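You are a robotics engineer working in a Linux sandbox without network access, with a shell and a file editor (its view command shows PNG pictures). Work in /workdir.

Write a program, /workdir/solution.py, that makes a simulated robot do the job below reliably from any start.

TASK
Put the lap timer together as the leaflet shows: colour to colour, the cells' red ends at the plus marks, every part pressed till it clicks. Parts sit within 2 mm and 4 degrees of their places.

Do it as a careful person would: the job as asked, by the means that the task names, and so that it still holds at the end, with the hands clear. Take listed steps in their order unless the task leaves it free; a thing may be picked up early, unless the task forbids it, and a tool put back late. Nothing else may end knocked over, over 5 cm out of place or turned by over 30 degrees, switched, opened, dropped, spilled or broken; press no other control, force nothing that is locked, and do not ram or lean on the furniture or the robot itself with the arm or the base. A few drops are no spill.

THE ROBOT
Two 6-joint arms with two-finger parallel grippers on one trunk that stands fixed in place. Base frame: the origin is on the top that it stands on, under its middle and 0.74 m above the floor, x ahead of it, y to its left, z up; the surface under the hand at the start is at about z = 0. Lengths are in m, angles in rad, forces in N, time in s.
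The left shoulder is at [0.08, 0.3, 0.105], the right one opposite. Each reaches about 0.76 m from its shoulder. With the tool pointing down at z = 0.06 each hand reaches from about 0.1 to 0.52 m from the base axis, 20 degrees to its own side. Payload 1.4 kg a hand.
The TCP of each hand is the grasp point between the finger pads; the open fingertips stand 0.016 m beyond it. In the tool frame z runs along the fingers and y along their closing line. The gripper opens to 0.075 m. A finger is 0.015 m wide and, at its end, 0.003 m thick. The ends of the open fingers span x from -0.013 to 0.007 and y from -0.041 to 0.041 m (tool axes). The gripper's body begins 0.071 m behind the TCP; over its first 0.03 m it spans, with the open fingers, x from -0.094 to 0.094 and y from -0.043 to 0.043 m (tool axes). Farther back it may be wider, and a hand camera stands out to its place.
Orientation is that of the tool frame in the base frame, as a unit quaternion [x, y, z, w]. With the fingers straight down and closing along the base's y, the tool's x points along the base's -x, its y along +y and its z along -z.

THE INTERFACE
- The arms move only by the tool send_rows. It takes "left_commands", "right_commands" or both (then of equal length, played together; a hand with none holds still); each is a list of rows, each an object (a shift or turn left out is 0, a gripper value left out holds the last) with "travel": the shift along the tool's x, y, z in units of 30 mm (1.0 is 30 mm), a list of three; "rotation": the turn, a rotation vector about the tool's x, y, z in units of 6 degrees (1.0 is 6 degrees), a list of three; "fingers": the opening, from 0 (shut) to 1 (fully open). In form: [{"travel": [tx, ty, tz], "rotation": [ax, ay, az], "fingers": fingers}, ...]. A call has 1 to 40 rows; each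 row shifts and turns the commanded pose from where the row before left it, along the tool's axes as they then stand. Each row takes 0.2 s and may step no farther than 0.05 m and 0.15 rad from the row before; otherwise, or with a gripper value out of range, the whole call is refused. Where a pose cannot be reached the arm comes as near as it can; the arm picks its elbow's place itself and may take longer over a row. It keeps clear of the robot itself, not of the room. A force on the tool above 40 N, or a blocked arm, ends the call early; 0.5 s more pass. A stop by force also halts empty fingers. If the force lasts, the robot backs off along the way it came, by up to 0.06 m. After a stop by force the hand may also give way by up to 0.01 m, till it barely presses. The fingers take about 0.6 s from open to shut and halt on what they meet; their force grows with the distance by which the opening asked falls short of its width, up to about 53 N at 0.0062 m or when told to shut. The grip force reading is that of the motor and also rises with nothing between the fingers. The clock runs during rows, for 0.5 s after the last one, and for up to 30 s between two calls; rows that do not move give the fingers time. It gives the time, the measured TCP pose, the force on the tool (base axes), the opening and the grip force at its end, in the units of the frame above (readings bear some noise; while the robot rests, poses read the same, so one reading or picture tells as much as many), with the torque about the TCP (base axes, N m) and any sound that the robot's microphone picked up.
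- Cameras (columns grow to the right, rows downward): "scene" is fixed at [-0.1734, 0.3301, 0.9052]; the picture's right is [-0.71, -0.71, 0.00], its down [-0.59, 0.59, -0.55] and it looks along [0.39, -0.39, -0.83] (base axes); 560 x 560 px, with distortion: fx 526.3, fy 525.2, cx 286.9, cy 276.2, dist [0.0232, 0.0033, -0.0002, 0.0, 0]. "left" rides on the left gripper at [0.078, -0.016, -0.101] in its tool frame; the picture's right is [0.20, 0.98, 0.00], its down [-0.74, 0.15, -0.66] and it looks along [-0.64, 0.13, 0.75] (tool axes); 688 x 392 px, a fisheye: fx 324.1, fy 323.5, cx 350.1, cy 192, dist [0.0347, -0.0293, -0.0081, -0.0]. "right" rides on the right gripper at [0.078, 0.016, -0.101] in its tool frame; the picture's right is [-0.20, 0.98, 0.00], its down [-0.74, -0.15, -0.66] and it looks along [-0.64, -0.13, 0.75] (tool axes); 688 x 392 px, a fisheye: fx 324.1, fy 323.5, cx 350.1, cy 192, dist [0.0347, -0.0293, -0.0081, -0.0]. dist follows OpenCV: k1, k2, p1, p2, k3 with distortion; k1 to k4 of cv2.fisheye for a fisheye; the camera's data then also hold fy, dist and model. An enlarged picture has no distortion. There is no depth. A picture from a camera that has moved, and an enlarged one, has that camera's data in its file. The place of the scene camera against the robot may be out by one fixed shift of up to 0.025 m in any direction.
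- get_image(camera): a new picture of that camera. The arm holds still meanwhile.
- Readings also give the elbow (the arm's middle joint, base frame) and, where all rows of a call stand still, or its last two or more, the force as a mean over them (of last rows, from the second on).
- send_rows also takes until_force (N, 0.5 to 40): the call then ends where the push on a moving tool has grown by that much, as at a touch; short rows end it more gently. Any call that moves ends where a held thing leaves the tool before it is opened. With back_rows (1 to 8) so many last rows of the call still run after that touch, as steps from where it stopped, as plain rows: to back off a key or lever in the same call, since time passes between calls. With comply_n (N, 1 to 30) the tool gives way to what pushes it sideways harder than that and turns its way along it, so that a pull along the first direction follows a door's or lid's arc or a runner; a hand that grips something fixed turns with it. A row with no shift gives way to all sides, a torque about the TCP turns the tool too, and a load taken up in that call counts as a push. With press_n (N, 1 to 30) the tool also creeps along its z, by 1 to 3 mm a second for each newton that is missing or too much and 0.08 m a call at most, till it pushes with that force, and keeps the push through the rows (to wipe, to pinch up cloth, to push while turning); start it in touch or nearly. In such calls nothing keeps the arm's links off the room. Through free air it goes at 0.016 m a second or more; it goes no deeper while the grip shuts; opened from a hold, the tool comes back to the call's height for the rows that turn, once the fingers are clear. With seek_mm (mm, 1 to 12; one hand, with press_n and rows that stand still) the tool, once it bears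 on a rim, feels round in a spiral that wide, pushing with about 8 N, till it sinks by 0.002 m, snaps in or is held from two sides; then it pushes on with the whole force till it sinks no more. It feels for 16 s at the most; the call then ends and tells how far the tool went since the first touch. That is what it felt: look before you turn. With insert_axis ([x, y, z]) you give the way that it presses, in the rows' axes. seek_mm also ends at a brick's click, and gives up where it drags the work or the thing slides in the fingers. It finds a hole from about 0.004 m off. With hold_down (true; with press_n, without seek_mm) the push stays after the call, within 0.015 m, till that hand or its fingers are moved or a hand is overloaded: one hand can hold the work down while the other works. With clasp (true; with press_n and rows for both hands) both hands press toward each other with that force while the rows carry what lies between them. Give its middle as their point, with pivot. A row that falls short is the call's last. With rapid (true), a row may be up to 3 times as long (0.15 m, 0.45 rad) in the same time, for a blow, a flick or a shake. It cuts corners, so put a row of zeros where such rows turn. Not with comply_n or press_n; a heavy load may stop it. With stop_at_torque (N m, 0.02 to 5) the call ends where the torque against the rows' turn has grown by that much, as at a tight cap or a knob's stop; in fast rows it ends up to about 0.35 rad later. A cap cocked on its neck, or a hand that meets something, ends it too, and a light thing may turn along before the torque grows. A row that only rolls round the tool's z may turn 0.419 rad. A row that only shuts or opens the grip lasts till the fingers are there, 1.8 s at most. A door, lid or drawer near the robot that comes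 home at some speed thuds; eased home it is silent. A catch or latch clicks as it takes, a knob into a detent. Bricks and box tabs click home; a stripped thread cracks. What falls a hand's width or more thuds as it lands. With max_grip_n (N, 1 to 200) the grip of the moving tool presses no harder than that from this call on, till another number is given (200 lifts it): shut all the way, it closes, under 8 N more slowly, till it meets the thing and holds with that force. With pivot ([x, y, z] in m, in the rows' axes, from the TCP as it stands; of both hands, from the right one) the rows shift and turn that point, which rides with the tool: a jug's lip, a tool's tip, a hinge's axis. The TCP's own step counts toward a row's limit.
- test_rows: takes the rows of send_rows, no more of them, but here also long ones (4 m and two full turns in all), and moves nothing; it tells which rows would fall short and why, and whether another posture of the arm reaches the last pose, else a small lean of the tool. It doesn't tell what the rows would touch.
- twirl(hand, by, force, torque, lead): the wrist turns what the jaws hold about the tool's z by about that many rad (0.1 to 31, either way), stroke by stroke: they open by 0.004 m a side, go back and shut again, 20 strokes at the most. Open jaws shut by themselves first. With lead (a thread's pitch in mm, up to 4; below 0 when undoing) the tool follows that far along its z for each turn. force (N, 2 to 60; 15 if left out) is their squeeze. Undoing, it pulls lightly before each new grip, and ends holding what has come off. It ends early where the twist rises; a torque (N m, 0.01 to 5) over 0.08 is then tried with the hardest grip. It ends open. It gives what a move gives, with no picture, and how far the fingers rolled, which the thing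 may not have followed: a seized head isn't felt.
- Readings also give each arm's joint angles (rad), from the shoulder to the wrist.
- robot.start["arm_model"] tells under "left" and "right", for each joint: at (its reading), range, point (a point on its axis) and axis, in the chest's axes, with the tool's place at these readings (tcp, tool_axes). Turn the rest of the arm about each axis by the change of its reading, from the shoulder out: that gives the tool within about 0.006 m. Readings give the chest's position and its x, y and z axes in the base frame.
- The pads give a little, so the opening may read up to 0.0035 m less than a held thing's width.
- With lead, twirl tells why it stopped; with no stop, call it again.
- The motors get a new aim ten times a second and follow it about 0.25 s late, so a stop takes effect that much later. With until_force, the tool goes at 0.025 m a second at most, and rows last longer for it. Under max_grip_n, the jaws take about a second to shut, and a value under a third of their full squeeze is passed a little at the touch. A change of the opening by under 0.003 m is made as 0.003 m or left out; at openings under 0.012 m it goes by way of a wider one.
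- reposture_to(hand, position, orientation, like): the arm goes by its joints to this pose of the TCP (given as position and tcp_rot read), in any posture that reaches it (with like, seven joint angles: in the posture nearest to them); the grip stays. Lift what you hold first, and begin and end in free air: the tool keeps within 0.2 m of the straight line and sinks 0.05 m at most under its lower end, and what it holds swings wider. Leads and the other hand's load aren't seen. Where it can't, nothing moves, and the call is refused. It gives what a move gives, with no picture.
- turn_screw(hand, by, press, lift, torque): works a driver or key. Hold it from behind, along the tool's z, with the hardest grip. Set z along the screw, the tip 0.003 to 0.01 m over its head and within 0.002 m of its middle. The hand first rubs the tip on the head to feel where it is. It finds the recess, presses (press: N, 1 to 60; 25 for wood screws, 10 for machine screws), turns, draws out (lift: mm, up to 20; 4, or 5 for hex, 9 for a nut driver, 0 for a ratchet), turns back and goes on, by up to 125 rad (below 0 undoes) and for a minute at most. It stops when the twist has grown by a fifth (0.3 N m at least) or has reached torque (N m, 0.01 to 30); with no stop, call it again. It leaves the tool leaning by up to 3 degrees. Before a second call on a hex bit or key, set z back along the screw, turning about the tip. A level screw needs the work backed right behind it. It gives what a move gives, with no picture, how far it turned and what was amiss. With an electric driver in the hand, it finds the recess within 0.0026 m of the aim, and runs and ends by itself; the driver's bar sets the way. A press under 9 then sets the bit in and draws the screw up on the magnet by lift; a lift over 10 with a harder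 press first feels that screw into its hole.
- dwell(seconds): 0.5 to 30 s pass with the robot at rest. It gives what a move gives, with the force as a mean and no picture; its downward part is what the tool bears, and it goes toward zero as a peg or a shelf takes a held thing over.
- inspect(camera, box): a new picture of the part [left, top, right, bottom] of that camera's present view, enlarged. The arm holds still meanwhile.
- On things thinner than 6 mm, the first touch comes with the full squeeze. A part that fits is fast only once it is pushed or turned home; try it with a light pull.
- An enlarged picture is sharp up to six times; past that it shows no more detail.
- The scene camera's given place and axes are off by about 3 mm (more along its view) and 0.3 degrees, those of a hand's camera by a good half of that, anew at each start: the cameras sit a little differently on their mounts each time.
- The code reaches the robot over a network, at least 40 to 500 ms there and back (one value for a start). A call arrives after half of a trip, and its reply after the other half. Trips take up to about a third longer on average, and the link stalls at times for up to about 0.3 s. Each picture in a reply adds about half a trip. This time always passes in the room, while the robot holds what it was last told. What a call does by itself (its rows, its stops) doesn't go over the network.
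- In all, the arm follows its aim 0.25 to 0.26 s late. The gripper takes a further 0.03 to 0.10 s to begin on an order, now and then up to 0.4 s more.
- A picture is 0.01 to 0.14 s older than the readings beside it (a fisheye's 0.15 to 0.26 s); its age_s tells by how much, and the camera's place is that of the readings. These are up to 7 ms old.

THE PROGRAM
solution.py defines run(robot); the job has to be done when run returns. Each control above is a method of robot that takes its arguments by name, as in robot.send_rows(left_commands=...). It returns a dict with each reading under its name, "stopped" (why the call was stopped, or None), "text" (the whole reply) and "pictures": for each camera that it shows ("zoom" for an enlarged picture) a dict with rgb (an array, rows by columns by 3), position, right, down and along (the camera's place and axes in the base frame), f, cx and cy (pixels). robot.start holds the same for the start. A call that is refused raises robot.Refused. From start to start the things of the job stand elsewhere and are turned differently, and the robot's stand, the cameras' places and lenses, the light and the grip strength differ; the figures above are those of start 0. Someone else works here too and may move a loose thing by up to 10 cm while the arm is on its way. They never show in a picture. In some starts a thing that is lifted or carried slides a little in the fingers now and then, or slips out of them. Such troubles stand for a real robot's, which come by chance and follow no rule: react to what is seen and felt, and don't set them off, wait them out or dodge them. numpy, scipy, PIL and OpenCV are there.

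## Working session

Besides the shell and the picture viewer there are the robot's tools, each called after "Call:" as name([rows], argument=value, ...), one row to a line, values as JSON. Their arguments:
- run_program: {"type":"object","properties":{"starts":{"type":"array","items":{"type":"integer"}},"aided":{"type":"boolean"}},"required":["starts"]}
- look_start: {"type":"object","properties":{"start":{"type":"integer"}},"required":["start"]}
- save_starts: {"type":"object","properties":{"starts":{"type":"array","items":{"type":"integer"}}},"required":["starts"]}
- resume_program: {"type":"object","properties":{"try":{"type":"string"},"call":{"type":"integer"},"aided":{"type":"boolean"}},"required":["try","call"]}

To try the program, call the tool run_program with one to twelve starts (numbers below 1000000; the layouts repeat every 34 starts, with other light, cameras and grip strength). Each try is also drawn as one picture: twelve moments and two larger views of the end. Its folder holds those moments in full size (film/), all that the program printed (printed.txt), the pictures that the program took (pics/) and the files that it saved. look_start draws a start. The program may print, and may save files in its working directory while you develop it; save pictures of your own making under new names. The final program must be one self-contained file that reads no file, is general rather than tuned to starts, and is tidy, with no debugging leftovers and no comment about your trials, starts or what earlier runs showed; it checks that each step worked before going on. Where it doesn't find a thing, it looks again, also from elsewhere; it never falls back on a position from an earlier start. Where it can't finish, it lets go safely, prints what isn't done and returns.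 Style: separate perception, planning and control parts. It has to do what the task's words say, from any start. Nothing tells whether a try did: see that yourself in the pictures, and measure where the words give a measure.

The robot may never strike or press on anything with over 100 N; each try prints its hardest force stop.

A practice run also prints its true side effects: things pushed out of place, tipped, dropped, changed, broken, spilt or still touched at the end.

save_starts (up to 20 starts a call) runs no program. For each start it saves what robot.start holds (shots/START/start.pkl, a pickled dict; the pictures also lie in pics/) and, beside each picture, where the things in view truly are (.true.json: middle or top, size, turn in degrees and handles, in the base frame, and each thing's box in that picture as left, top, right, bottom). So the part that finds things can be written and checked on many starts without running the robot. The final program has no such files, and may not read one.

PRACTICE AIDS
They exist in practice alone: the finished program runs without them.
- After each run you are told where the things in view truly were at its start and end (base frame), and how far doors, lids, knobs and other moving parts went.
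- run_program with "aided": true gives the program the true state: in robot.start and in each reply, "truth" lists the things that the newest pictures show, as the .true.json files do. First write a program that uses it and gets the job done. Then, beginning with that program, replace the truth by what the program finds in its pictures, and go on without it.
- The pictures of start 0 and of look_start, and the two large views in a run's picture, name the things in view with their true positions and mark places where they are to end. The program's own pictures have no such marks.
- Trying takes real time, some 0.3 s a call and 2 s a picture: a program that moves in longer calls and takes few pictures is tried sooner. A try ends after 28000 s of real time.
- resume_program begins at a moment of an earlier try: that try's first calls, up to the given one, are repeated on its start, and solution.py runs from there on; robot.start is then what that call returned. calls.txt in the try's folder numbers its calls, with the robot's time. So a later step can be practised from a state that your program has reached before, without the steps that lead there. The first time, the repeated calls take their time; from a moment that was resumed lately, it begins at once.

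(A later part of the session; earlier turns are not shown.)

```bash
cd /workdir && cat src/c_arms.py src/d_vision.py
```

```text
# ======================================================================================
# The robot's own build
# ======================================================================================

MIRROR = {"left": -1, "right": 1}
UPPER_ARM, FOREARM, WRIST, FOREARM_BEND = 0.264, 0.2522, 0.0739, -0.2403
SHOULDER, WRIST_TO_TCP = np.array([0.02, 0, 0.105]), np.array([0.044, 0, 0.1664])
LOWEST = np.array([-2.583, -1.536, 0.035, -1.536, 0.035, -2.059])
HIGHEST = np.array([3.019, 2.059, 3.054, 1.536, 3.107, 2.059])
RESTING = np.array([0, -0.85, 1.97, 1.1, np.pi / 2, 0])
FULL_OPENING = 0.075


def foot_of(side):
    return np.array([0.06, -0.3 * MIRROR[side], 0])


def chain(side, joints):
    """In the axes of the arm's foot: shoulder, elbow, forearm's end and wrist, and the tool's pose."""
    q = np.moveaxis(joints, -1, 0)
    mirror, swing = MIRROR[side], spins(2, MIRROR[side] * q[0])
    slopes = np.stack([q[1], q[1] + q[2] + FOREARM_BEND, q[1] + q[2] + q[3]], -1)
    steps = np.stack([np.sin(slopes), 0 * slopes, np.cos(slopes)], -1) * [[UPPER_ARM], [FOREARM], [WRIST]]
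    knuckles = SHOULDER + np.concatenate([0 * steps[..., :1, :], np.cumsum(steps, -2)], -2)
    knuckles = knuckles @ np.swapaxes(swing[..., :3, :3], -1, -2)
    tool = swing @ spins(1, slopes[..., 2]) @ spins(0, mirror * (q[4] - np.pi / 2)) @ spins(2, mirror * q[5])
    tool[..., :3, 3] = knuckles[..., 3, :] + tool[..., :3, :3] @ WRIST_TO_TCP
    return knuckles, tool


def unchain(side, tools):
    """The joint angles for tool poses given in the axes of the arm's foot; NaN where out of reach."""
    wrist = carry(tools, -WRIST_TO_TCP)
    swing = np.arctan2(wrist[..., 1], wrist[..., 0])
    local = spins(2, -swing) @ tools
    slope = np.arctan2(local[..., 0, 2], local[..., 2, 2]) % (2 * np.pi)
    out = np.hypot(wrist[..., 0], wrist[..., 1]) - SHOULDER[0] - WRIST * np.sin(slope)
    up = wrist[..., 2] - SHOULDER[2] - WRIST * np.cos(slope)
    cosine = (out ** 2 + up ** 2 - UPPER_ARM ** 2 - FOREARM ** 2) / (2 * UPPER_ARM * FOREARM)
    bend = np.where(np.abs(cosine) < 1, np.arccos(np.clip(cosine, -1, 1)), np.nan)
    lift = np.arctan2(out, up) - np.arctan2(FOREARM * np.sin(bend), UPPER_ARM + FOREARM * cosine)
    mirror, elbow = MIRROR[side], bend - FOREARM_BEND
    return np.stack([mirror * swing, lift, elbow, slope - lift - elbow,
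                     np.pi / 2 - mirror * np.arcsin(np.clip(local[..., 1, 2], -1, 1)),
                     mirror * np.arctan2(local[..., 1, 0], local[..., 1, 1])], -1)


class Build:
    """An arm as it truly stands: the pose of its foot, and by how much its joints' readings are off."""

    def __init__(self, side, foot, offsets):
        self.side, self.foot, self.offsets = side, foot, offsets

    def joints(self, tools):
        return unchain(self.side, inverse(self.foot) @ tools)

    def tool(self, joints):
        return self.foot @ chain(self.side, joints)[1]

    def knuckles(self, joints):
        return carry(self.foot, chain(self.side, joints)[0])

    def true_pose(self, reading):
        return self.tool(unchain(self.side, shift(-foot_of(self.side)) @ reading) + self.offsets)

    def reading(self, tools):
        return shift(foot_of(self.side)) @ chain(self.side, self.joints(tools) - self.offsets)[1]

    def slack(self, joints):
        """How far the joints are from the ends of their ranges, from a straight elbow and from a wrist
        right over the shoulder; negative when out of reach."""
        low, high = LOWEST + np.maximum(self.offsets, 0), HIGHEST + np.minimum(self.offsets, 0)
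        room = np.minimum(joints - low, high - joints)
        room[..., 2] -= 0.3
        wrist = chain(self.side, joints * [0, 1, 1, 1, 1, 1])[0][..., 3, :]
        return np.nan_to_num(np.minimum(room.min(-1), 5 * (wrist[..., 0] - 0.045)), nan=-1.0)


@functools.cache
def gripper_shape(opening):
    """The fingers as their own camera sees them."""
    half = opening / MM / 2
    outline = [(7.3, 16.3, 3.3), (-3.3, 16.3, 3.3), (8.5, -8, 8.5), (-25, -8, 8.5)]
    root = [(8.5, -8, 8.5), (-25, -8, 8.5), (10, -56, 26), (-70, -56, 26)]
    solids = [Solid("any", [(x, side * (half + k * thick), z) for x, z, thick in piece for k in (0, 1)], traced=False)
              for side in (-1, 1) for piece in (outline, root)]
    reach = max(43, half + 26)
    return Shape(solids + [block("any", (-96, 10), (-reach, reach), (-90, -54), traced=False)])


def bar(start, end, radius):
    """A shape and its pose that stand for a round bar between two points."""
    axis = end - start
    return (Shape([rod("any", radius / MM, (-radius / MM, (length(axis) + radius) / MM), traced=False)]),
            pose_of(frame_from(axis, X + 0.3 * Y), start))


def arm_bars(build, joints):
    """The arm's links and its hand as bars: start, end and radius."""
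    shoulder, elbow, forearm_end, wrist = build.knuckles(joints)
    hand = [((-44, 0, -166), (-44, 0, -90), 45), ((0, 0, -112), (92, 16 * MIRROR[build.side], -112), 22),
            ((-44, -35, -72), (-44, 35, -72), 58), ((-10, -40, -20), (-10, 40, -20), 38)]
    return ([(foot_of(build.side), shoulder, 0.046), (shoulder, elbow, 0.045), (elbow, forearm_end, 0.05),
             (forearm_end, wrist, 0.055)]
            + [(*carry(build.tool(joints), np.array([a, b]) * MM), radius * MM) for a, b, radius in hand])


POST = [(0 * Z, 0.06 * Z, 0.04), (0.06 * Z, np.array([-0.13, 0, 0.47]), 0.025)]
STANDS = [(Shape([rod("any", 48, (0, 36), traced=False), rod("any", 36, (36, 80), traced=False)]), np.eye(4))]
STANDS += [(Shape([block("any", (-37, 37), (-102, 102), (0, 4), traced=False)]), shift(foot_of(side)))
           for side in MIRROR]


# ======================================================================================
# Perception: pictures, and the fitting of shapes to them
# ======================================================================================

TABLE_TINT = np.array([1.0, 0.815, 0.59], np.float32)


def likeness(hsv, colour):
    """How well (0 to 1) HSV values agree with a colour, given as an index or an array of them."""
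    hue, spread, low_s, high_s, low_v, high_v = np.moveaxis(COLOUR_TABLE[colour], -1, 0)
    h, s, v = np.moveaxis(hsv, -1, 0)
    off_hue = np.abs((h - hue + 180) % 360 - 180) * np.clip((s - 0.12) / 0.18, 0, 1)
    margin = np.minimum.reduce([(spread - off_hue) / 8,
                                (s - low_s) / 0.14, (high_s - s) / 0.14, (v - low_v) / 0.08, (high_v - v) / 0.2])
    return np.clip(0.5 + margin, 0, 1)


def table_tone(rgb):
    """The usual colour of the table's wood in a picture, or None if little of it shows."""
    pixels = np.ascontiguousarray(rgb[::4, ::4], np.float32)
    h, s, v = np.moveaxis(cv2.cvtColor(pixels, cv2.COLOR_RGB2HSV), -1, 0)
    wood = (h > 20) & (h < 48) & (s > 0.22) & (s < 0.62) & (v > 0.15) & (v < 0.98)
    return np.median(pixels[wood], axis=0) if wood.mean() > 0.03 else None


def camera_pose(picture):
    axes = np.array([picture["right"], picture["down"], picture["along"]], float).T
    return pose_of(Rotation.from_matrix(axes).as_matrix(), picture["position"])


class View:
    """An undistorted picture, the pose of its camera and the things known to stand in the way."""

    def __init__(self, picture, camera, tints, blockers):
        """`tints` lists how the wood looked to this camera so far; the picture's colours are set right by them."""
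        rgb = picture["rgb"].astype(np.float32) / 255
        tone = table_tone(rgb)
        if tone is not None:
            tints.append(tone / tone[0])
        level = np.percentile(rgb[::4, ::4], 92) + 0.05 if tone is None else tone[0]
        self.rgb = rgb * (0.7 / level * TABLE_TINT / np.median(tints or [TABLE_TINT], axis=0)).astype(np.float32)
        self.given = camera_pose(picture)
        self.f, self.centre = picture["f"], np.array([picture["cx"], picture["cy"]])
        self.size = np.array(self.rgb.shape[1::-1])
        self.camera, self.blockers = camera, list(blockers)
        self._blurred = {}

    @property
    def eye(self):
        return self.camera[:3, 3]

    def blurred(self, sigma):
        if sigma not in self._blurred:
            self._blurred[sigma] = cv2.GaussianBlur(self.rgb, (0, 0), sigma)
        return self._blurred[sigma]

    def hsv(self):
        if "hsv" not in self._blurred:
            self._blurred["hsv"] = cv2.cvtColor(self.blurred(1.0), cv2.COLOR_RGB2HSV)
        return self._blurred["hsv"]

    def mask(self, colour):
        return likeness(self.hsv(), COLOUR_INDEX[colour])

    def project(self, points):
        local = (np.asarray(points) - self.eye) @ self.camera[:3, :3]
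        return local[..., :2] / np.maximum(local[..., 2:], 1e-3) * self.f + self.centre

    def rays(self, pixels):
        flat = (np.asarray(pixels, float) - self.centre) / self.f
        return unit(np.concatenate([flat, np.ones_like(flat[..., :1])], -1) @ self.camera[:3, :3].T)

    def on_level(self, pixels, height):
        rays = self.rays(pixels)
        return self.eye + rays * ((height - self.eye[2]) / np.minimum(rays[..., 2:], -1e-3))

    def shows(self, pixels, margin=0):
        return np.all((pixels >= margin) & (pixels <= self.size - 1 - margin), axis=-1)

    def sample(self, image, pixels):
        """An image's values at pixels; naught outside the picture."""
        columns, rows = np.moveaxis(np.clip(pixels + 0.5, 0, self.size - 1).astype(int), -1, 0)
        return (image[rows, columns].T * self.shows(pixels).T).T

    def scale(self, points):
        """Pixels per metre at points."""
        return self.f / np.maximum((points - self.eye) @ self.camera[:3, 2], 0.02)

    def first_hit(self, things, rays):
        """Depth, thing number, solid number and colour of what each ray meets first."""
        depth = np.full(len(rays), np.inf)
        thing, solid, colour = (np.full(len(rays), value) for value in (-1, -1, ANY))
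        for number, (shape, pose) in enumerate(things):
            d, s = shape.cast(carry(inverse(pose), self.eye), rays @ pose[:3, :3])
            closer = d < depth
            if closer.any():
                depth[closer], thing[closer], solid[closer] = d[closer], number, s[closer]
                colour[closer] = shape.tints(pose, self.eye, rays[closer], d[closer], s[closer])
        return depth, thing, solid, colour

    def cover(self, things, margin=0):
        """The pixels that these things take up, widened by so many pixels."""
        covered = np.zeros(self.size[::-1], np.uint8)
        for shape, pose in things:
            for solid in shape.solids:
                points = carry(pose, solid.points)
                if ((points - self.eye) @ self.camera[:3, 2]).max() > 0.03:
                    outline = cv2.convexHull(np.clip(self.project(points), -2e4, 2e4).astype(np.int32))
                    cv2.fillConvexPoly(covered, outline, 1)
        return cv2.dilate(covered, np.ones((2 * int(margin) + 1,) * 2, np.uint8)) > 0


class Outline:
    """The edges of a shape that a view should show, with the colours expected on both sides."""

    def __init__(self, view, shape, pose, others=(), count=260):
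        self.view = view
        scale = view.scale(carry(pose, shape.middle))
        spacing = max(3.0, 14 * min(shape.radius * scale, 450) / count) / scale
        points, tangents, owner, crease = shape.contour(carry(inverse(pose), view.eye), spacing)
        self.points, self.tangents, self.spacing = points, tangents, spacing
        pixels, normals = self.place(pose)
        framed = view.shows(pixels, 4)
        self.keep(framed)
        pixels, normals, owner, crease = pixels[framed], normals[framed], owner[framed], crease[framed]
        things = [(shape, pose), *others, *view.blockers]
        distance = np.linalg.norm(carry(pose, self.points) - view.eye, axis=1)
        bevel = np.array([s.bevel for s in shape.solids])[owner]
        step = (np.maximum(1.5, (0.25 * MM + 0.45 * bevel) * view.f / distance))[:, None] * normals
        hits = view.first_hit(things, view.rays(np.vstack([pixels - step, pixels + step])))
        depth, thing, solid, colours = (column.reshape(2, -1) for column in hits)
        own = (thing == 0) & (solid == owner)
        covered = (~own & (depth < distance - 1.5 * MM - 6 * np.linalg.norm(step, axis=1) * distance / view.f)).any(0)
        distinct = np.where(crease, own.all(0), own.any(0) & ((colours[0] != colours[1]) | (thing < 0).any(0)))
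        self.colours, self.crease, self.owner = colours.T, crease, owner
        self.keep(distinct & ~covered, "colours", "crease", "owner")

    def keep(self, chosen, *more):
        for name in ("points", "tangents", *more):
            setattr(self, name, getattr(self, name)[chosen])

    def place(self, pose):
        pixels = self.view.project(carry(pose, self.points))
        ahead = unit(self.view.project(carry(pose, self.points + 0.1 * MM * self.tangents)) - pixels)
        return pixels, ahead[:, ::-1] * (1, -1)

    def response(self, pixels, normals, offsets, stride):
        """How much the picture looks like the expected edge at these offsets along the normals."""
        image = self.view.blurred(0.8 * stride)
        spots = pixels[:, None] + offsets[None, :, None] * normals[:, None]
        sideways = 1.5 * stride * normals[:, None, ::-1] * (1, -1)
        profile = sum(cv2.remap(image, (spots + k * sideways).astype(np.float32), None, cv2.INTER_LINEAR,
                                borderMode=cv2.BORDER_REPLICATE) for k in (-1, 0, 1)) / 3
        hsv = cv2.cvtColor(profile, cv2.COLOR_RGB2HSV)
        tone = np.sqrt(profile + 0.02)
        slope = tone[:, 4:-2] - tone[:, 2:-4]
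        slope = np.linalg.norm(slope - 0.6 * slope.mean(2, keepdims=True), axis=2)
        first, second = (likeness(hsv, self.colours[:, k, None]) for k in (0, 1))
        agree = (0.05 + first[:, :-6]) * (0.05 + second[:, 6:])
        change = np.maximum(first[:, :-6] - first[:, 6:], second[:, 6:] - second[:, :-6])
        vague = self.crease | (COLOUR_TABLE[self.colours, 5] - COLOUR_TABLE[self.colours, 4] > 2.9).all(1)
        gate = agree * np.where(vague[:, None], 0.7, 0.25 + 0.75 * np.clip(change, 0, 1))
        return slope, gate

    def match(self, pose, reach):
        """For each edge point: the pixel of the best edge within reach, its normal and a weight."""
        pixels, normals = self.place(pose)
        stride = 1 if reach <= 10 else 2 if reach <= 24 else 4
        half = int(np.ceil(reach / stride)) + 1
        offsets = np.arange(-half - 3, half + 4) * float(stride)
        slope, gate = self.response(pixels, normals, offsets, stride)
        offsets = offsets[3:-3]
        peak = np.zeros(slope.shape, bool)
        peak[:, 1:-1] = (slope[:, 1:-1] >= slope[:, :-2]) & (slope[:, 1:-1] > slope[:, 2:])
        merit = np.where(peak, gate * slope / (slope + 0.03), 0)
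        best = np.clip(np.argmax(merit * np.exp(-0.7 * (offsets / reach) ** 2), axis=1), 1, len(offsets) - 2)
        rows = np.arange(len(best))
        before, at, after = (slope[rows, best + k] for k in (-1, 0, 1))
        fine = np.clip(0.5 * (before - after) / np.minimum(before - 2 * at + after, -1e-6), -0.5, 0.5)
        found = pixels + (offsets[best] + fine * stride)[:, None] * normals
        return found, normals, np.clip(merit[rows, best] / 0.4, 0, 1) ** 2

    def equations(self, pose, found, normals):
        """Misfits in pixels, and how they change with a twist of the pose."""
        view = self.view
        arms = self.points @ pose[:3, :3].T
        local = (arms + pose[:3, 3] - view.eye) @ view.camera[:3, :3]
        flat = local[:, :2] / local[:, 2:]
        gradient = np.column_stack([normals, -np.sum(normals * flat, 1)]) * (view.f / local[:, 2:])
        gradient = gradient @ view.camera[:3, :3].T
        misfit = np.sum(normals * (found - flat * view.f - view.centre), 1)
        return misfit, np.hstack([gradient, np.cross(arms, gradient)])


def stiffness(shifts, turns, axes=np.eye(3), about=np.zeros(3)):
    """Information matrix of a belief that is uncertain by these mm and degrees along the axes.

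    The shifts hold for the point that lies `about` from the origin of the pose."""
    to_point = np.eye(6)
    to_point[:3, 3:] = np.cross(np.eye(3), about).T
    spread = np.r_[np.broadcast_to(shifts, 3) * MM, np.broadcast_to(turns, 3) * DEG]
    root = (np.kron(np.eye(2), axes.T) / spread[:, None]) @ to_point
    return root.T @ root


class Fit:
    """A shape's pose, refined on the edges of one or more views from a guess and a prior belief."""

    def __init__(self, views, shape, guess, belief, reach=12, prior=None, others=(), count=260):
        prior = guess if prior is None else prior
        self.pose, self.quality, self.count, self.extent = guess, 0.0, 0, 0.0
        self.information, self.outlines = np.zeros((6, 6)), []
        reaches = [reach]
        while reaches[-1] > 3.1:
            reaches.append(max(3.0, reaches[-1] * 0.6))
        for stage, reach in enumerate(reaches + [3.0]):
            if stage % 2 == 0:
                self.outlines = [o for o in (Outline(v, shape, self.pose, others, count) for v in views)
                                 if len(o.points) > 5]
            if not self.outlines:
                return
            matches = [o.match(self.pose, reach) for o in self.outlines]
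            trust = np.concatenate([m[2] * np.where(o.crease, 0.4, 1) for o, m in zip(self.outlines, matches)])
            for _ in range(3):
                parts = [o.equations(self.pose, *m[:2]) for o, m in zip(self.outlines, matches)]
                misfit, jacobian = (np.concatenate(column) for column in zip(*parts))
                noise = max(1.0, reach / 3)
                weight = trust / (1 + (misfit / noise) ** 2) ** 2 / (2.5 * noise) ** 2
                self.information = jacobian.T @ (weight[:, None] * jacobian)
                pull = jacobian.T @ (weight * misfit) - belief @ difference(self.pose, prior)
                self.pose = nudged(self.pose, np.linalg.solve(self.information + belief, pull))
        self.misfit, self.trust = misfit, trust
        rim = ~np.concatenate([o.crease for o in self.outlines])
        self.count = int(rim.sum())
        self.extent = sum(o.spacing * np.sum(~o.crease) for o in self.outlines)
        self.quality = float(np.sum((np.sqrt(trust) / (1 + (misfit / 2) ** 4))[rim]) / max(self.count, 1))
        self.covariance = np.linalg.inv(self.information + belief)


VIVID = ("red", "orange", "yellow", "green", "blue", "purple")


def slide_onto(view, shape, pose, reach, others=(), choices=2):
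    """Poses, shifted across the line of sight by up to `reach` pixels, at which the colours agree best."""
    outline = Outline(view, shape, pose, others, count=400)
    if len(outline.points) < 10:
        return [pose]
    pixels, normals = outline.place(pose)
    cell, span = 4, int(reach / 4) + 1
    score = np.zeros((2 * span + 1, 2 * span + 1), np.float32)
    for colour in VIVID:
        side = (outline.colours == COLOUR_INDEX[colour]) @ np.array([-1, 1])
        if np.count_nonzero(side) < 3:
            continue
        mask = cv2.GaussianBlur(cv2.resize(view.mask(colour), None, fx=1 / cell, fy=1 / cell,
                                           interpolation=cv2.INTER_AREA), (0, 0), 1.2)
        template = np.zeros(mask.shape, np.float32)
        for sign, distance in ((1, 3), (-1, -9)):
            spots = ((pixels + side[:, None] * distance * normals)[side != 0] / cell).astype(int)
            np.add.at(template, tuple(np.clip(spots, 0, np.array(mask.shape[::-1]) - 1).T[::-1]), sign)
        score += cv2.matchTemplate(np.pad(mask, span), template, cv2.TM_CCORR)
    offsets = (np.indices(score.shape)[::-1] - span) * cell
    score *= np.exp(-0.3 * np.sum(offsets ** 2, 0) / reach ** 2)
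    middle = carry(pose, outline.points.mean(0))
    poses = []
    for _ in range(choices):
        row, column = np.unravel_index(score.argmax(), score.shape)
        if score[row, column] <= 0:
            break
        poses.append(shift(view.camera[:3, :2] @ offsets[:, row, column] / view.scale(middle)) @ pose)
        score[max(row - 5, 0):row + 6, max(column - 5, 0):column + 6] = 0
    return poses or [pose]
```

```bash
cd /workdir && cat src/e_finding.py src/f_calibration.py src/g_bench.py
```

```text
# ======================================================================================
# Perception: finding things in pictures
# ======================================================================================

def blobs(view, colour, hidden):
    """Middles (pixels) and areas (square mm) of the patches of one colour, the largest first."""
    _, _, boxes, middles = cv2.connectedComponentsWithStats(((view.mask(colour) > 0.6) & ~hidden).astype(np.uint8))
    spots = view.on_level(middles[1:], 0.015)
    areas = boxes[1:, 4] * ((spots - view.eye) @ view.camera[:3, 2] / view.f / MM) ** 2
    return [(middles[1 + i], areas[i]) for i in np.argsort(-areas) if boxes[1 + i, 4] > 8]


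def find_marked(view, shape, others):
    """The base or the lid, known by its row of four coloured marks; a Fit or None."""
    marks = {s.colour: s.points.mean(0) for s in shape.solids if s.colour in SOCKET_X and s.points[0, 1] > 0}
    hidden = view.cover([*others, *view.blockers])
    seen = {colour: np.reshape([view.on_level(pixel, mark[2]) for pixel, area in blobs(view, colour, hidden)
                                if 40 < area < 1600][:12], (-1, 3)) for colour, mark in marks.items()}
    guesses = []
    for a, b in itertools.combinations(marks, 2):
        for p, q in itertools.product(seen[a], seen[b]):
            if abs(length(q - p) / length(marks[b] - marks[a]) - 1) < 0.2:
                pose = flat_pose(0, 0, heading(q - p))
                pose[:3, 3] = (p + q) / 2 - carry(pose, (marks[a] + marks[b]) / 2)
                misses = [np.linalg.norm(seen[c] - carry(pose, marks[c]), axis=1).min(initial=1) for c in marks]
                guesses.append((np.exp(-(np.array(misses) / 0.012) ** 2).sum(), pose))
    guesses.sort(key=lambda guess: -guess[0])
    tried = []
    for _, pose in guesses:
        if len(tried) < 5 and all(length(difference(pose, other) * [1, 1, 1, 0, 0, 0.1]) > 0.008 for other in tried):
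            tried.append(pose)
            fit = Fit([view], shape, pose, stiffness(15, 5), 0.012 * view.scale(pose[:3, 3]), others=others, count=600)
            if fit.quality > 0.6 and fit.count > 120 and agreement(view, shape, fit.pose, others)[0] > 0.6:
                return fit
    return None


def agreement(view, shape, pose, others):
    """How well the picture has a shape's colours where it shows, the area of that (square mm), and its share."""
    pixels = view.project(carry(pose, shape.points))
    low, high = np.clip([pixels.min(0), pixels.max(0)], -view.size, 2 * view.size)
    grid = np.stack(np.meshgrid(*np.linspace(low, high, 44).T), -1).reshape(-1, 2)
    rays = view.rays(grid)
    whole = np.isfinite(view.first_hit([(shape, pose)], rays)[0])
    grid, rays = grid[whole & view.shows(grid)], rays[whole & view.shows(grid)]
    _, thing, _, colours = view.first_hit([(shape, pose), *others, *view.blockers], rays)
    telling = (thing == 0) & (colours != ANY)
    likes = likeness(view.sample(view.hsv(), grid[telling]), colours[telling])
    area = np.prod((high - low) / 43) / (view.scale(carry(pose, shape.middle)) * MM) ** 2
    return likes.sum() / max(len(likes), 1), area * len(likes), np.sum(thing == 0) / max(whole.sum(), 1)


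def find_leaflet(views, others):
    """The leaflet, known by its pale printed sheet with wood before its foot; a pose or None."""
    def on_sheet(xs, heights):
        return [(x, -96.5 + 0.5 * s, 2 + 0.866 * s) for x in xs for s in heights]

    along = np.linspace(-195, 195, 9)
    probes = (on_sheet(along, (15, 70, 140, 210, 270)), on_sheet((-235, 235), (40, 100, 160, 220, 280)),
              [(x, -112, 0) for x in np.linspace(-220, 220, 14)])
    grid = itertools.product(np.arange(0.4, 0.9, 0.012), np.arange(-0.5, 0.5, 0.015), np.arange(-114, -65, 6) * DEG)
    x, y, angle = np.array(list(grid)).T
    poses = spins(2, angle)
    poses[:, 0, 3], poses[:, 1, 3] = x, y
    scores = np.zeros(len(poses))
    for view in views:
        free, wood = ~view.cover([*others, *view.blockers]), view.mask("wood")
        pale = np.minimum(view.mask("white"), 1 - wood)
        grain = np.abs(view.blurred(0.8) - view.blurred(2.4)).mean(2) * cv2.erode(1 - wood, np.ones((5, 5))) * free
        printed = np.minimum(cv2.GaussianBlur(pale, (0, 0), 2), cv2.GaussianBlur(grain, (0, 0), 8) / 0.01)
        for points, mask in zip(probes, (2 * (printed - 0.5), 0.5 * (0.5 - printed), wood - 0.6)):
            pixels = view.project(carry(poses, np.array(points) * MM))
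            scores += view.sample(mask * free, pixels).mean(1)
    fit = Fit(views, LEAFLET, poses[scores.argmax()], stiffness((20, 20, 3), (1, 1, 5)), 20, others=others)
    return fit.pose if scores.max() > 0.5 and fit.quality > 0.25 else None


def poses_by_colour(view, kind, pixel, hidden):
    """Poses in which a part that lies near this pixel would show its colours as they are there, the best first."""
    shape, inner, outer = kind.shape, 21, 42
    cell = shape.radius * view.scale(view.on_level(pixel, 0.01)) / 18
    warp = np.column_stack([np.eye(2) * cell, pixel - outer * cell])

    def patch(image):
        return cv2.warpAffine(image, warp, (2 * outer + 1,) * 2, flags=cv2.INTER_LINEAR | cv2.WARP_INVERSE_MAP)

    hsv = cv2.cvtColor(patch(view.blurred(max(1.0, round(cell / 2.5)))), cv2.COLOR_RGB2HSV)
    free = patch((~hidden).astype(np.float32))
    maps = {colour: (likeness(hsv, colour) - 0.45) * free
            for colour in {GREY if colour == STEEL else colour for colour in shape.colours} - {ANY}}
    rays = view.rays(pixel + cell * (np.indices((2 * inner + 1,) * 2)[::-1].reshape(2, -1).T - inner))
    found = []
    for rest in kind.rests:
        for pose in spins(2, evenly(1 if kind.round and abs(rest[2, 2]) > 0.9 else 24)) @ rest:
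            height = carry(pose, shape.middle)[2]
            pose[:2, 3] += view.on_level(pixel, height)[:2]
            colours = view.first_hit([(shape, pose)], rays)[3].reshape(2 * inner + 1, -1)
            score = sum(cv2.matchTemplate(fitting, (colours == colour).astype(np.float32), cv2.TM_CCORR)
                        for colour, fitting in maps.items())
            _, best, _, spot = cv2.minMaxLoc(score)
            moved = view.on_level(pixel + cell * (np.array(spot) + inner - outer), height) - view.on_level(pixel, height)
            found.append((best, shift(moved) @ pose))
    return [pose for best, pose in sorted(found, key=lambda entry: -entry[0]) if best > 0]


class Sighting:
    """A part fitted to a view, with measures of how well it accounts for what is seen."""

    def __init__(self, view, kind, guess, others, belief=None, reach=0.005):
        middle = guess[:3, :3] @ kind.shape.middle
        belief = stiffness((12, 12, 3), (4, 4, 15), about=middle) if belief is None else belief
        scale = view.scale(guess[:3, 3] + middle)
        self.kind, self.view = kind, view
        self.fit = Fit([view], kind.shape, guess, belief, max(5.0, reach * scale), others=others)
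        self.pose = self.fit.pose
        self.fill, area, self.share = agreement(view, kind.shape, self.pose, others)
        self.merit = (self.fill - 0.45) * area + 6 * (self.fit.quality - 0.45) * self.fit.extent / MM
        self.good = self.fit.quality > 0.58 and self.fill > 0.68 and self.share > 0.4 and self.fit.count > 15


def recognise(view, kinds, pixel, others, hidden):
    """Which of these kinds of part lies at a pixel, and how: the best Sighting, or None."""
    sightings = [Sighting(view, kind, guess, others) for kind in kinds
                 for guess in poses_by_colour(view, kind, pixel, hidden)[:6]]
    best = max(sightings, key=lambda sighting: sighting.merit, default=None)
    return best if best and best.good else None


def find_parts(view, kinds, others, wanted):
    """Sightings of all parts of these kinds that show where `wanted` (a test on points) holds."""
    found, others = [], list(others)
    hidden = view.cover(others + view.blockers)
    claimed = view.cover(others + view.blockers, 0.003 * view.scale(view.on_level(view.size / 2, 0)))
    patches = [(area, colour, pixel) for colour in {key for kind in kinds for key in kind.keys}
               for pixel, area in blobs(view, colour, claimed)
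               if 50 < area < 3000 and wanted(view.on_level(pixel, 0.012))]
    for _, colour, pixel in sorted(patches, key=lambda patch: (patch[1] not in VIVID, -patch[0]))[:24]:
        if not view.sample(view.cover([(s.kind.shape, s.pose) for s in found], 2), pixel):
            sighting = recognise(view, [kind for kind in kinds if colour in kind.keys], pixel, others, hidden)
            if sighting:
                found.append(sighting)
                others.append((sighting.kind.shape, sighting.pose))
    return found


# ======================================================================================
# Perception: where the arms and the cameras truly are
# ======================================================================================

def tool_reading(reply, side):
    return pose_of(Rotation.from_quat(reply[f"{side}_tcp_rot"]).as_matrix(), reply[f"{side}_position"])


class Rig:
    """The errors of the arms' readings and of the cameras' places, learnt from sightings of the timer's base."""

    ARM_SPREAD = np.r_[np.array([0.7, 0.7, 0.7, 4, 1.5, 2.5]) * DEG, [4 * MM] * 3, [0.5 * DEG] * 2,
                       [1.5 * MM] * 3, [0.25 * DEG] * 3]
    SPREAD = np.r_[ARM_SPREAD, ARM_SPREAD, [15 * MM] * 3, [0.35 * DEG] * 3, 1, 1, 10]

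    def __init__(self, start):
        self.homes = {side: tool_reading(start, side) for side in MIRROR}
        self.given_mounts = {side: inverse(self.homes[side]) @ camera_pose(start["pictures"][side]) for side in MIRROR}
        self.builds, self.mounts, self.sightings = {}, {}, []
        self.adopt(np.zeros(len(self.SPREAD)))

    def adopt(self, values):
        self.values = values
        for side, own in zip(MIRROR, values[:34].reshape(2, -1)):
            build = Build(side, pose_of(turn([*own[9:11], 0]), foot_of(side)), own[:6])
            build.foot[:3, 3] += (self.homes[side] - build.true_pose(self.homes[side]))[:3, 3] + own[6:9]
            self.builds[side], self.mounts[side] = build, nudged(self.given_mounts[side], own[11:])
        self.scene_error, self.base = values[34:40], flat_pose(*values[40:])

    def camera(self, name, given):
        """The true pose of a camera whose pose is given as this."""
        if name == "scene":
            return nudged(given, self.scene_error)
        return self.builds[name].true_pose(given @ inverse(self.given_mounts[name])) @ self.mounts[name]

    def learn(self, name, view, fit):
        """Take in one more sighting of the base, and explain all of them anew."""
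        lever = fit.pose[:3, 3] - view.eye
        wobble = stiffness(0.6, 0.05 if name == "scene" else 0.2, about=-0.6 * lever)
        weight = np.linalg.cholesky(np.linalg.inv(fit.covariance + np.linalg.inv(wobble))).T
        if not self.sightings:
            self.values[40:] = *fit.pose[:2, 3], heading(fit.pose[:3, 0])
        self.sightings.append((name, view.given, inverse(view.camera) @ fit.pose, weight))
        found = least_squares(self.misfits, self.values / self.SPREAD, loss="soft_l1", f_scale=2.5, max_nfev=12)
        self.adopt(found.x * self.SPREAD)

    def misfits(self, scaled):
        self.adopt(scaled * self.SPREAD)
        return np.concatenate([scaled] + [weight @ difference(self.camera(name, given) @ seen, self.base)
                                          for name, given, seen, weight in self.sightings])

    def sighted(self, name):
        return sum(sighting[0] == name for sighting in self.sightings)


# ======================================================================================
# What is known of the work table
# ======================================================================================

class Bench:
    """The table's corners, what has been seen of it, and the poses of the base, the parts and the other things."""

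    SPOTS = np.stack(np.meshgrid(np.arange(-0.3, 1, 0.01), np.arange(-1, 1, 0.01), 0, indexing="ij"), -1)[:, :, 0]

    def __init__(self):
        self.steps = leaflet_steps()
        self.parts = [part for step in self.steps for part in step]
        self.table = np.array([[-0.05, -0.42], [0.49, 0.42]])  # at first just the room that the hands start in
        self.wood = np.zeros(self.SPOTS.shape[:2], bool)
        self.seen = np.zeros(self.SPOTS.shape[:2], bool)
        self.base = None
        self.fixtures = {}

    def things(self, *left_out):
        """Shapes and poses of all that stands on the table, but for the parts or shapes named."""
        things = [(part.kind.shape, part.pose) for part in self.parts
                  if part.pose is not None and part.state != "held" and part not in left_out]
        return things + [(shape, pose) for shape, pose in [(BASE, self.base), *self.fixtures.items()]
                         if pose is not None and shape not in left_out]

    def on_table(self, points, margin=0.0):
        return np.all((points[..., :2] > self.table[0] + margin) & (points[..., :2] < self.table[1] - margin), -1)

    def measure_table(self, view):
        """Widen the table to the wood that a view shows."""
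        self.wood |= view.sample((view.mask("wood") > 0.5) & ~view.cover(view.blockers), view.project(self.SPOTS))
        solid = cv2.morphologyEx(self.wood.astype(np.uint8), cv2.MORPH_OPEN, np.ones((5, 5)))
        count, labels, boxes, _ = cv2.connectedComponentsWithStats(cv2.dilate(solid, np.ones((3, 3))))
        if count > 1:
            spots = self.SPOTS[(labels == 1 + boxes[1:, 4].argmax()) & (solid > 0), :2]
            for axis in (0, 1):
                lines, counts = np.unique(spots[:, axis], return_counts=True)
                self.table[:, axis] = np.sort([*self.table[:, axis], *lines[counts >= min(12, counts.max())]])[[0, -1]]

    def note_seen(self, view):
        """Mark the spots that a view shows sharply, and well away from whatever is in its way."""
        clear = ~view.cover(view.blockers + list(self.fixtures.items())[:1], 0.04 * view.f)
        pixels = view.project(self.SPOTS)
        self.seen |= view.sample(clear, pixels) & view.shows(pixels, 40) & (view.scale(self.SPOTS) > 1 / MM)

    def least_seen(self, terrain, tried):
        """The point around which most of the open table within reach is still unseen, or None."""
        reach = np.min([np.linalg.norm(self.SPOTS - foot_of(side), axis=-1) for side in MIRROR], axis=0)
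        unseen = ~self.seen & self.on_table(self.SPOTS, 0.03) & (reach < 0.6) & (terrain.height(self.SPOTS, 20) < MM)
        gain = cv2.GaussianBlur(unseen.astype(np.float32), (0, 0), 8) * unseen
        for point in tried:
            gain *= 1 - 0.9 * np.exp(-np.sum((self.SPOTS - point) ** 2, -1) / 0.07 ** 2)
        return self.SPOTS.reshape(-1, 3)[gain.argmax()] if gain.max() > 0.02 else None
```

```bash
cd /workdir && cat src/h_space.py src/k_control.py
```

```text
# ======================================================================================
# Planning: free space, paths through it, and places to look from
# ======================================================================================

def spaced(low, high, step):
    return np.linspace(low, high, int(np.ceil((high - low) / step)) + 1)


@functools.cache
def finger_probes(width, opening):
    """Points of the tool on the fingers' ends, and in the room that they sweep in shutting to a width."""
    sections = (16, -3, 3), (9, -9, 4.6), (2, -16, 6.2), (-8, -25, 8.5), (-20, -35, 13)
    return np.array([(x * MM, side * y, z * MM) for z, back, thick in sections for x in spaced(back, 7.5, 7)
                     for y in (width / 2, opening / 2 + thick * MM) for side in (-1, 1)])


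@functools.cache
def body_probes(side, opening):
    """Points of the tool on the fingers' roots, the gripper's body and its camera."""
    half = opening / MM / 2
    reach = max(43, half + 26)
    points = [(x, k * y, -37) for x in spaced(-50, 9, 15) for y in (half, half + 18) for k in (-1, 1)]
    points += itertools.product(spaced(-96, 10, 16), spaced(-reach, reach, 16), [-55])
    points += itertools.product((-96, 10), spaced(-reach, reach, 30), (-72, -90))
    points += itertools.product((-95, -70), (-20, 0, 20), [-110])
    points += [(-44 + 30 * np.cos(a), 30 * np.sin(a), z) for a in evenly(8) for z in (-110, -140, -170, -200)]
    points += itertools.product(spaced(10, 70, 15), (-12, 12), [-107])
    points += itertools.product((73, 89, 105), 16 * MIRROR[side] + np.array([-16, 0, 16]), (-96, -128))
    return np.array(points) * MM


@functools.cache
def hand_balls(side, opening):
    """Balls (middle and radius) that fill the hand."""
    half = opening / MM / 2
    pairs = (0, half - 5, 5, 10), (-15, half - 2, -25, 29), (-78, max(half, 20) + 2, -72, 26), (-5, half + 2, -72, 25)
    return MM * np.array([(x, k * y, z, radius) for x, y, z, radius in pairs for k in (-1, 1)]
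                         + [(89, 16 * MIRROR[side], -112, 20), (45, 0, -112, 20), (-44, 0, -110, 42)])


@functools.cache
def shape_probes(shape):
    """Points all over the box that holds a shape."""
    low, high = shape.points.min(0), shape.points.max(0)
    return np.array(list(itertools.product(*(spaced(a, b, 0.02) for a, b in zip(low, high)))))


class Terrain:
    """The height of all that stands on the table, as maps in which it is widened by several margins (mm)."""

    CELL, CORNER, CELLS, MARGINS = 2 * MM, np.array([-0.5, -1.1]), np.array([750, 1100]), (0, 4, 8, 20, 50)

    def __init__(self, things, table):
        heights = np.full(self.CELLS, 2, np.float32)
        (_, right), (far, left) = self.cells(table)
        heights[:far, right:left] = 0
        for shape, pose in things:
            for solid in shape.solids:
                self.stamp(heights, solid, pose)
        self.maps = {0: heights}
        for step in range(1, self.MARGINS[-1] // 2 + 1):
            heights = cv2.dilate(heights, cv2.getStructuringElement(step % 2, (3, 3)))
            if 2 * step in self.MARGINS:
                self.maps[2 * step] = heights

    def cells(self, points):
        return np.clip(((points[..., :2] - self.CORNER) / self.CELL + 0.5).astype(np.int32), 0, self.CELLS - 1)

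    def stamp(self, heights, solid, pose):
        points = carry(pose, solid.points)
        (i0, j0), (i1, j1) = self.cells(points.min(0) - self.CELL), self.cells(points.max(0) + self.CELL)
        spots = np.stack(np.mgrid[i0:i1 + 1, j0:j1 + 1], -1) * self.CELL + self.CORNER - pose[:2, 3]
        normals = solid.planes[:, :3] @ pose[:3, :3].T
        rise = np.where(np.abs(normals[:, 2]) < 1e-4, 1e-4, normals[:, 2])
        levels = (MM * np.hypot(*normals[:, :2].T) - solid.planes[:, 3] - spots @ normals[:, :2].T) / rise + pose[2, 3]
        top, bottom = levels[..., rise > 0].min(-1), levels[..., rise < 0].max(-1)
        window = heights[i0:i1 + 1, j0:j1 + 1]
        np.maximum(window, np.where(top > bottom, np.minimum(top, points[:, 2].max()), 0), out=window)

    def height(self, points, margin):
        cells = self.cells(points)
        return self.maps[margin][cells[..., 0], cells[..., 1]]

    def gap(self, points, margin):
        """For each set of points, the least height of one of them over what lies within the margin of it."""
        return (points[..., 2] - self.height(points, margin)).min(-1)


class Space:
    """The room that one arm has, among the things on the table and the robot's other parts."""

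    def __init__(self, build, terrain, bars):
        self.build, self.terrain, self.side = build, terrain, build.side
        self.bars = [np.array(column) for column in zip(*bars)]

    def arm_gap(self, joints, tools, opening, load=None):
        """How far the links are from the things, and the links, the hand and its load from the robot itself."""
        shoulder, elbow, forearm_end, wrist = np.moveaxis(self.build.knuckles(joints), -2, 0)
        links = np.stack([elbow, (2 * elbow + forearm_end) / 3, (elbow + 2 * forearm_end) / 3, forearm_end, wrist], 1)
        balls = hand_balls(self.side, opening)
        if load is not None:
            balls = np.vstack([balls, [(*point, 0.012) for point in load[::1 + len(load) // 50]]])
        hand, radii = carry(tools, balls[:, :3]), balls[:, 3]
        starts, ends, thickness = self.bars
        others = gaps_to_segment(np.hstack([links, hand])[:, :, None], starts, ends) - thickness
        column = gaps_to_segment(hand, foot_of(self.side), shoulder[:, None]) - 0.046
        upper_arm = gaps_to_segment(hand, shoulder[:, None], elbow[:, None]) - 0.034
        forearm = gaps_to_segment(hand, elbow[:, None], forearm_end[:, None]) - 0.035
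        return np.minimum.reduce([self.terrain.gap(links, 50) - 0.05,
                                  (others.min(2) - np.r_[np.full(5, 0.045), radii]).min(1),
                                  (np.minimum.reduce([column, upper_arm, forearm]) - radii).min(1)])

    def stance_costs(self, tools, opening):
        """What it costs to hold each of these tool poses, the fingers' ends aside; infinite where it can't be."""
        joints = self.build.joints(tools)
        slack, costs = self.build.slack(joints), np.full(len(tools), np.inf)
        chosen = np.flatnonzero(slack > 0.04)
        body = carry(tools[chosen], body_probes(self.side, opening))
        fits = self.terrain.gap(body, 8) > 4 * MM
        chosen, body = chosen[fits], body[fits]
        gap = self.arm_gap(joints[chosen], tools[chosen], opening)
        cramped = (np.clip(1 - self.terrain.gap(body, 20) / 0.015, 0, 1) + np.clip(1 - gap / 0.02, 0, 1)
                   + np.clip(1 - slack[chosen] / 0.2, 0, 1))
        costs[chosen] = np.where(gap > 0, 0.4 * cramped, np.inf)
        return costs

    def paths(self, start, goal, opening, load=None):
        """Free ways between two postures as lists of postures, the best first. The load is a set of tool points."""
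        lift = np.eye(6)[1]
        probes = np.vstack([body_probes(self.side, opening), finger_probes(opening, opening)[::2],
                            np.zeros((0, 3)) if load is None else load])
        simple = [(start - a * lift, goal - b * lift) for a, b in itertools.product((0, 0.12, 0.3, 0.6), repeat=2)]
        random = np.random.default_rng(0).normal(size=(120, 2, 6)) * 0.3 + [0, -0.4, 0, 0, 0, 0]
        for detours in (simple, [start, goal] + random, (start + goal) / 2 + 1.5 * random):
            corners = np.array([[start, *detour, goal] for detour in detours])
            lengths = np.abs(np.diff(corners, axis=1) * [2, 2, 1.5, 1, 1, 0.7]).max(2)
            found = []
            for way, legs in zip(corners, lengths):
                joints = np.vstack([np.linspace(a, b, int(leg / 0.05) + 2) for a, b, leg in zip(way, way[1:], legs)])
                cost = legs.sum() + self.passage_cost(joints, probes, opening, load)
                if np.isfinite(cost):
                    found.append((cost, joints))
            yield from (joints for _, joints in sorted(found, key=lambda entry: entry[0])[:3])

    def passage_cost(self, joints, probes, opening, load):
        """A price on passing near things; no posture may be worse off than the ends are, nor touch anything."""
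        if self.build.slack(joints).min() < min(self.build.slack(joints[[0, -1]]).min(), 0.02):
            return np.inf
        tools = self.build.tool(joints)
        points = carry(tools, probes)
        for gap, least in ((self.terrain.gap(points, 8), 5 * MM), (self.arm_gap(joints, tools, opening, load), 0)):
            if gap.min() < min(gap[0] - MM, gap[-1] - MM, least):
                return np.inf
        wide = np.minimum(self.terrain.gap(points, 20), points[..., 2].min(1) - 0.04)
        return 0.4 * np.sum(np.clip(1 - wide / 0.025, 0, 1) ** 2 + np.clip(1 - gap / 0.015, 0, 1) ** 2)

    def viewpoints(self, mount, target, distance, screens):
        """Postures that show a point from about this distance, with the lines of sight and the costs."""
        tilts = [0 * X] + [tilt * DEG * turn(a * Z) @ X for tilt in (14, 28, 42, 56) for a in evenly(12)]
        rolls = spin(np.pi * X) @ spins(2, evenly(18))
        frames = np.concatenate([spin(tilt) @ rolls for tilt in tilts])
        stretches = np.repeat((0.8, 1, 1.3, 1.8), len(frames))
        frames = np.tile(frames, (4, 1, 1))
        sights = frames[:, :3, 2].copy()
        frames[:, :3, 3] = target - sights * (distance * stretches)[:, None]
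        tools = frames @ spins(0, -18 * DEG) @ inverse(mount)
        costs = self.stance_costs(tools, FULL_OPENING) + 3 * np.abs(np.log(stretches)) + 5 * (1 + sights[:, 2])
        chosen = np.flatnonzero(np.isfinite(costs))
        hand = carry(tools[chosen], np.vstack([body_probes(self.side, FULL_OPENING),
                                               finger_probes(FULL_OPENING, FULL_OPENING)]))
        chosen = chosen[(self.terrain.gap(hand, 20) > 0.01) & (hand[..., 2].min(1) > 0.06)]
        for shape, pose in screens:
            depth, _ = shape.cast(carry(inverse(pose), target + 0.01 * Z), -sights[chosen] @ pose[:3, :3])
            chosen = chosen[depth > distance * stretches[chosen]]
        return self.build.joints(tools[chosen]), sights[chosen], costs[chosen]


# ======================================================================================
# Control
# ======================================================================================

class Trouble(Exception):
    """A step did not go as planned."""


class Link:
    """The robot's controls, with its latest readings and the number of clicks heard so far."""

    def __init__(self, robot):
        self.robot, self.readings, self.clicks = robot, robot.start, 0

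    def call(self, control, **arguments):
        try:
            reply = getattr(self.robot, control)(**arguments)
        except self.robot.Refused as refusal:
            raise Trouble(f"{control} was refused: {refusal}") from refusal
        if "left_position" in reply:
            self.readings = reply
        self.clicks += sum("click" in line for line in reply["text"].splitlines())
        return reply


class Arm:
    """One arm. Tool poses and joint angles are the true ones; `aim` is the commanded pose, as it would read."""

    ROW_SHIFT, ROW_TURN = 0.04, 0.125

    def __init__(self, link, rig, side):
        self.link, self.rig, self.side = link, rig, side
        self.aim, self.opening = self.reading(), FULL_OPENING

    @property
    def build(self):
        return self.rig.builds[self.side]

    def reading(self):
        return tool_reading(self.link.readings, self.side)

    def tool(self):
        return self.build.true_pose(self.reading())

    def joints(self):
        return self.build.joints(self.tool())

    def width(self):
        return self.link.readings[f"{self.side}_gripper_width"]

    def force(self):
        readings = self.link.readings
        return np.array(readings.get(f"{self.side}_mean force", readings[f"{self.side}_ft_force"]))

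    def commands(self, aims, opening=None):
        poses = np.concatenate([[self.aim], aims])
        fingers = {} if opening is None else {"fingers": float(np.clip(opening / FULL_OPENING, 0, 1))}
        return {f"{self.side}_commands": [{"travel": (step[:3, 3] / 0.03).tolist(),
                                           "rotation": (turn_vector(step) / (6 * DEG)).tolist(), **fingers}
                                          for step in inverse(poses[:-1]) @ poses[1:]]}

    def play(self, aims, opening=None, **options):
        """Command these poses, one a row. Tells why the arm stopped short of the last, or None."""
        if not np.isfinite(aims).all():
            raise Trouble("a pose is out of reach")
        for batch in np.array_split(aims, 1 + (len(aims) - 1) // 40):
            reply = self.link.call("send_rows", **self.commands(batch, opening), **options)
            self.opening = self.opening if opening is None else opening
            self.aim = self.reading() if reply["stopped"] else batch[-1]
            if reply["stopped"]:
                return reply["stopped"]
        return None

    def paced(self, joints, speed):
        """Row by row poses along a list of postures, starting and ending gently."""
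        poses = self.build.tool(joints)
        shifts = np.linalg.norm(np.diff(poses[:, :3, 3], axis=0), axis=1)
        turns = Rotation.from_matrix((inverse(poses[:-1]) @ poses[1:])[:, :3, :3]).magnitude()
        effort = np.r_[0, np.cumsum(np.maximum(shifts / self.ROW_SHIFT, turns / self.ROW_TURN) + 1e-9)] / speed
        rows = np.arange(int(effort[-1]) + 4)
        steps = np.minimum(1, np.minimum(rows + 1, rows[::-1] + 0.6) / 3)
        marks = np.r_[np.cumsum(steps) / steps.sum(), 1] * effort[-1]
        return self.build.reading(self.build.tool(np.column_stack([np.interp(marks, effort, q) for q in joints.T])))

    def relax(self):
        """Take the present pose as the commanded one, unless the two are far apart."""
        if length(difference(self.aim, self.reading())[:3]) < 4 * MM:
            self.aim = self.reading()

    def can_follow(self, joints):
        self.relax()
        sample = joints[np.unique(np.linspace(0, len(joints) - 1, 40).round().astype(int))]
        reply = self.link.call("test_rows", **self.commands(self.build.reading(self.build.tool(sample))))
        return "fall short" not in reply["text"]

    def follow(self, joints, opening=None, speed=1.0):
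        self.relax()
        stopped = self.play(self.paced(joints, speed), opening)
        if stopped:
            raise Trouble(f"the {self.side} arm was stopped: {stopped}")

    def line_to(self, goal):
        start = self.build.true_pose(self.aim)
        return self.build.joints(np.array([between(start, goal, share) for share in np.linspace(0, 1, 12)]))

    def slide(self, goal, opening=None, speed=0.5):
        """Go straight to a pose."""
        stopped = self.play(self.paced(self.line_to(goal), speed), opening)
        if stopped:
            raise Trouble(f"the {self.side} arm was stopped: {stopped}")

    def settle(self, goal, tolerance=0.4 * MM):
        """Correct the command in free air until the readings show the tool at this pose."""
        for _ in range(6):
            error = difference(self.build.reading(goal), self.reading())
            if length(error[:3]) < tolerance and length(error[3:]) < 10 * tolerance:
                return
            if length(error[:3]) > 0.015 or length(error[3:]) > 0.1:
                raise Trouble(f"the {self.side} arm did not get to its place")
            self.play([nudged(self.aim, error)] * 2)

    def sink(self, depth, force):
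        """Go straight down by this much, or until the push has grown by the force; True if it has."""
        tool = self.build.true_pose(self.aim)
        aims = self.build.reading(np.array([raised(tool, -step) for step in spaced(0, depth, 4 * MM)[1:]]))
        return self.play(aims, until_force=force) is not None

    def fingers(self, opening, **options):
        self.play([self.aim], opening, **options)
```

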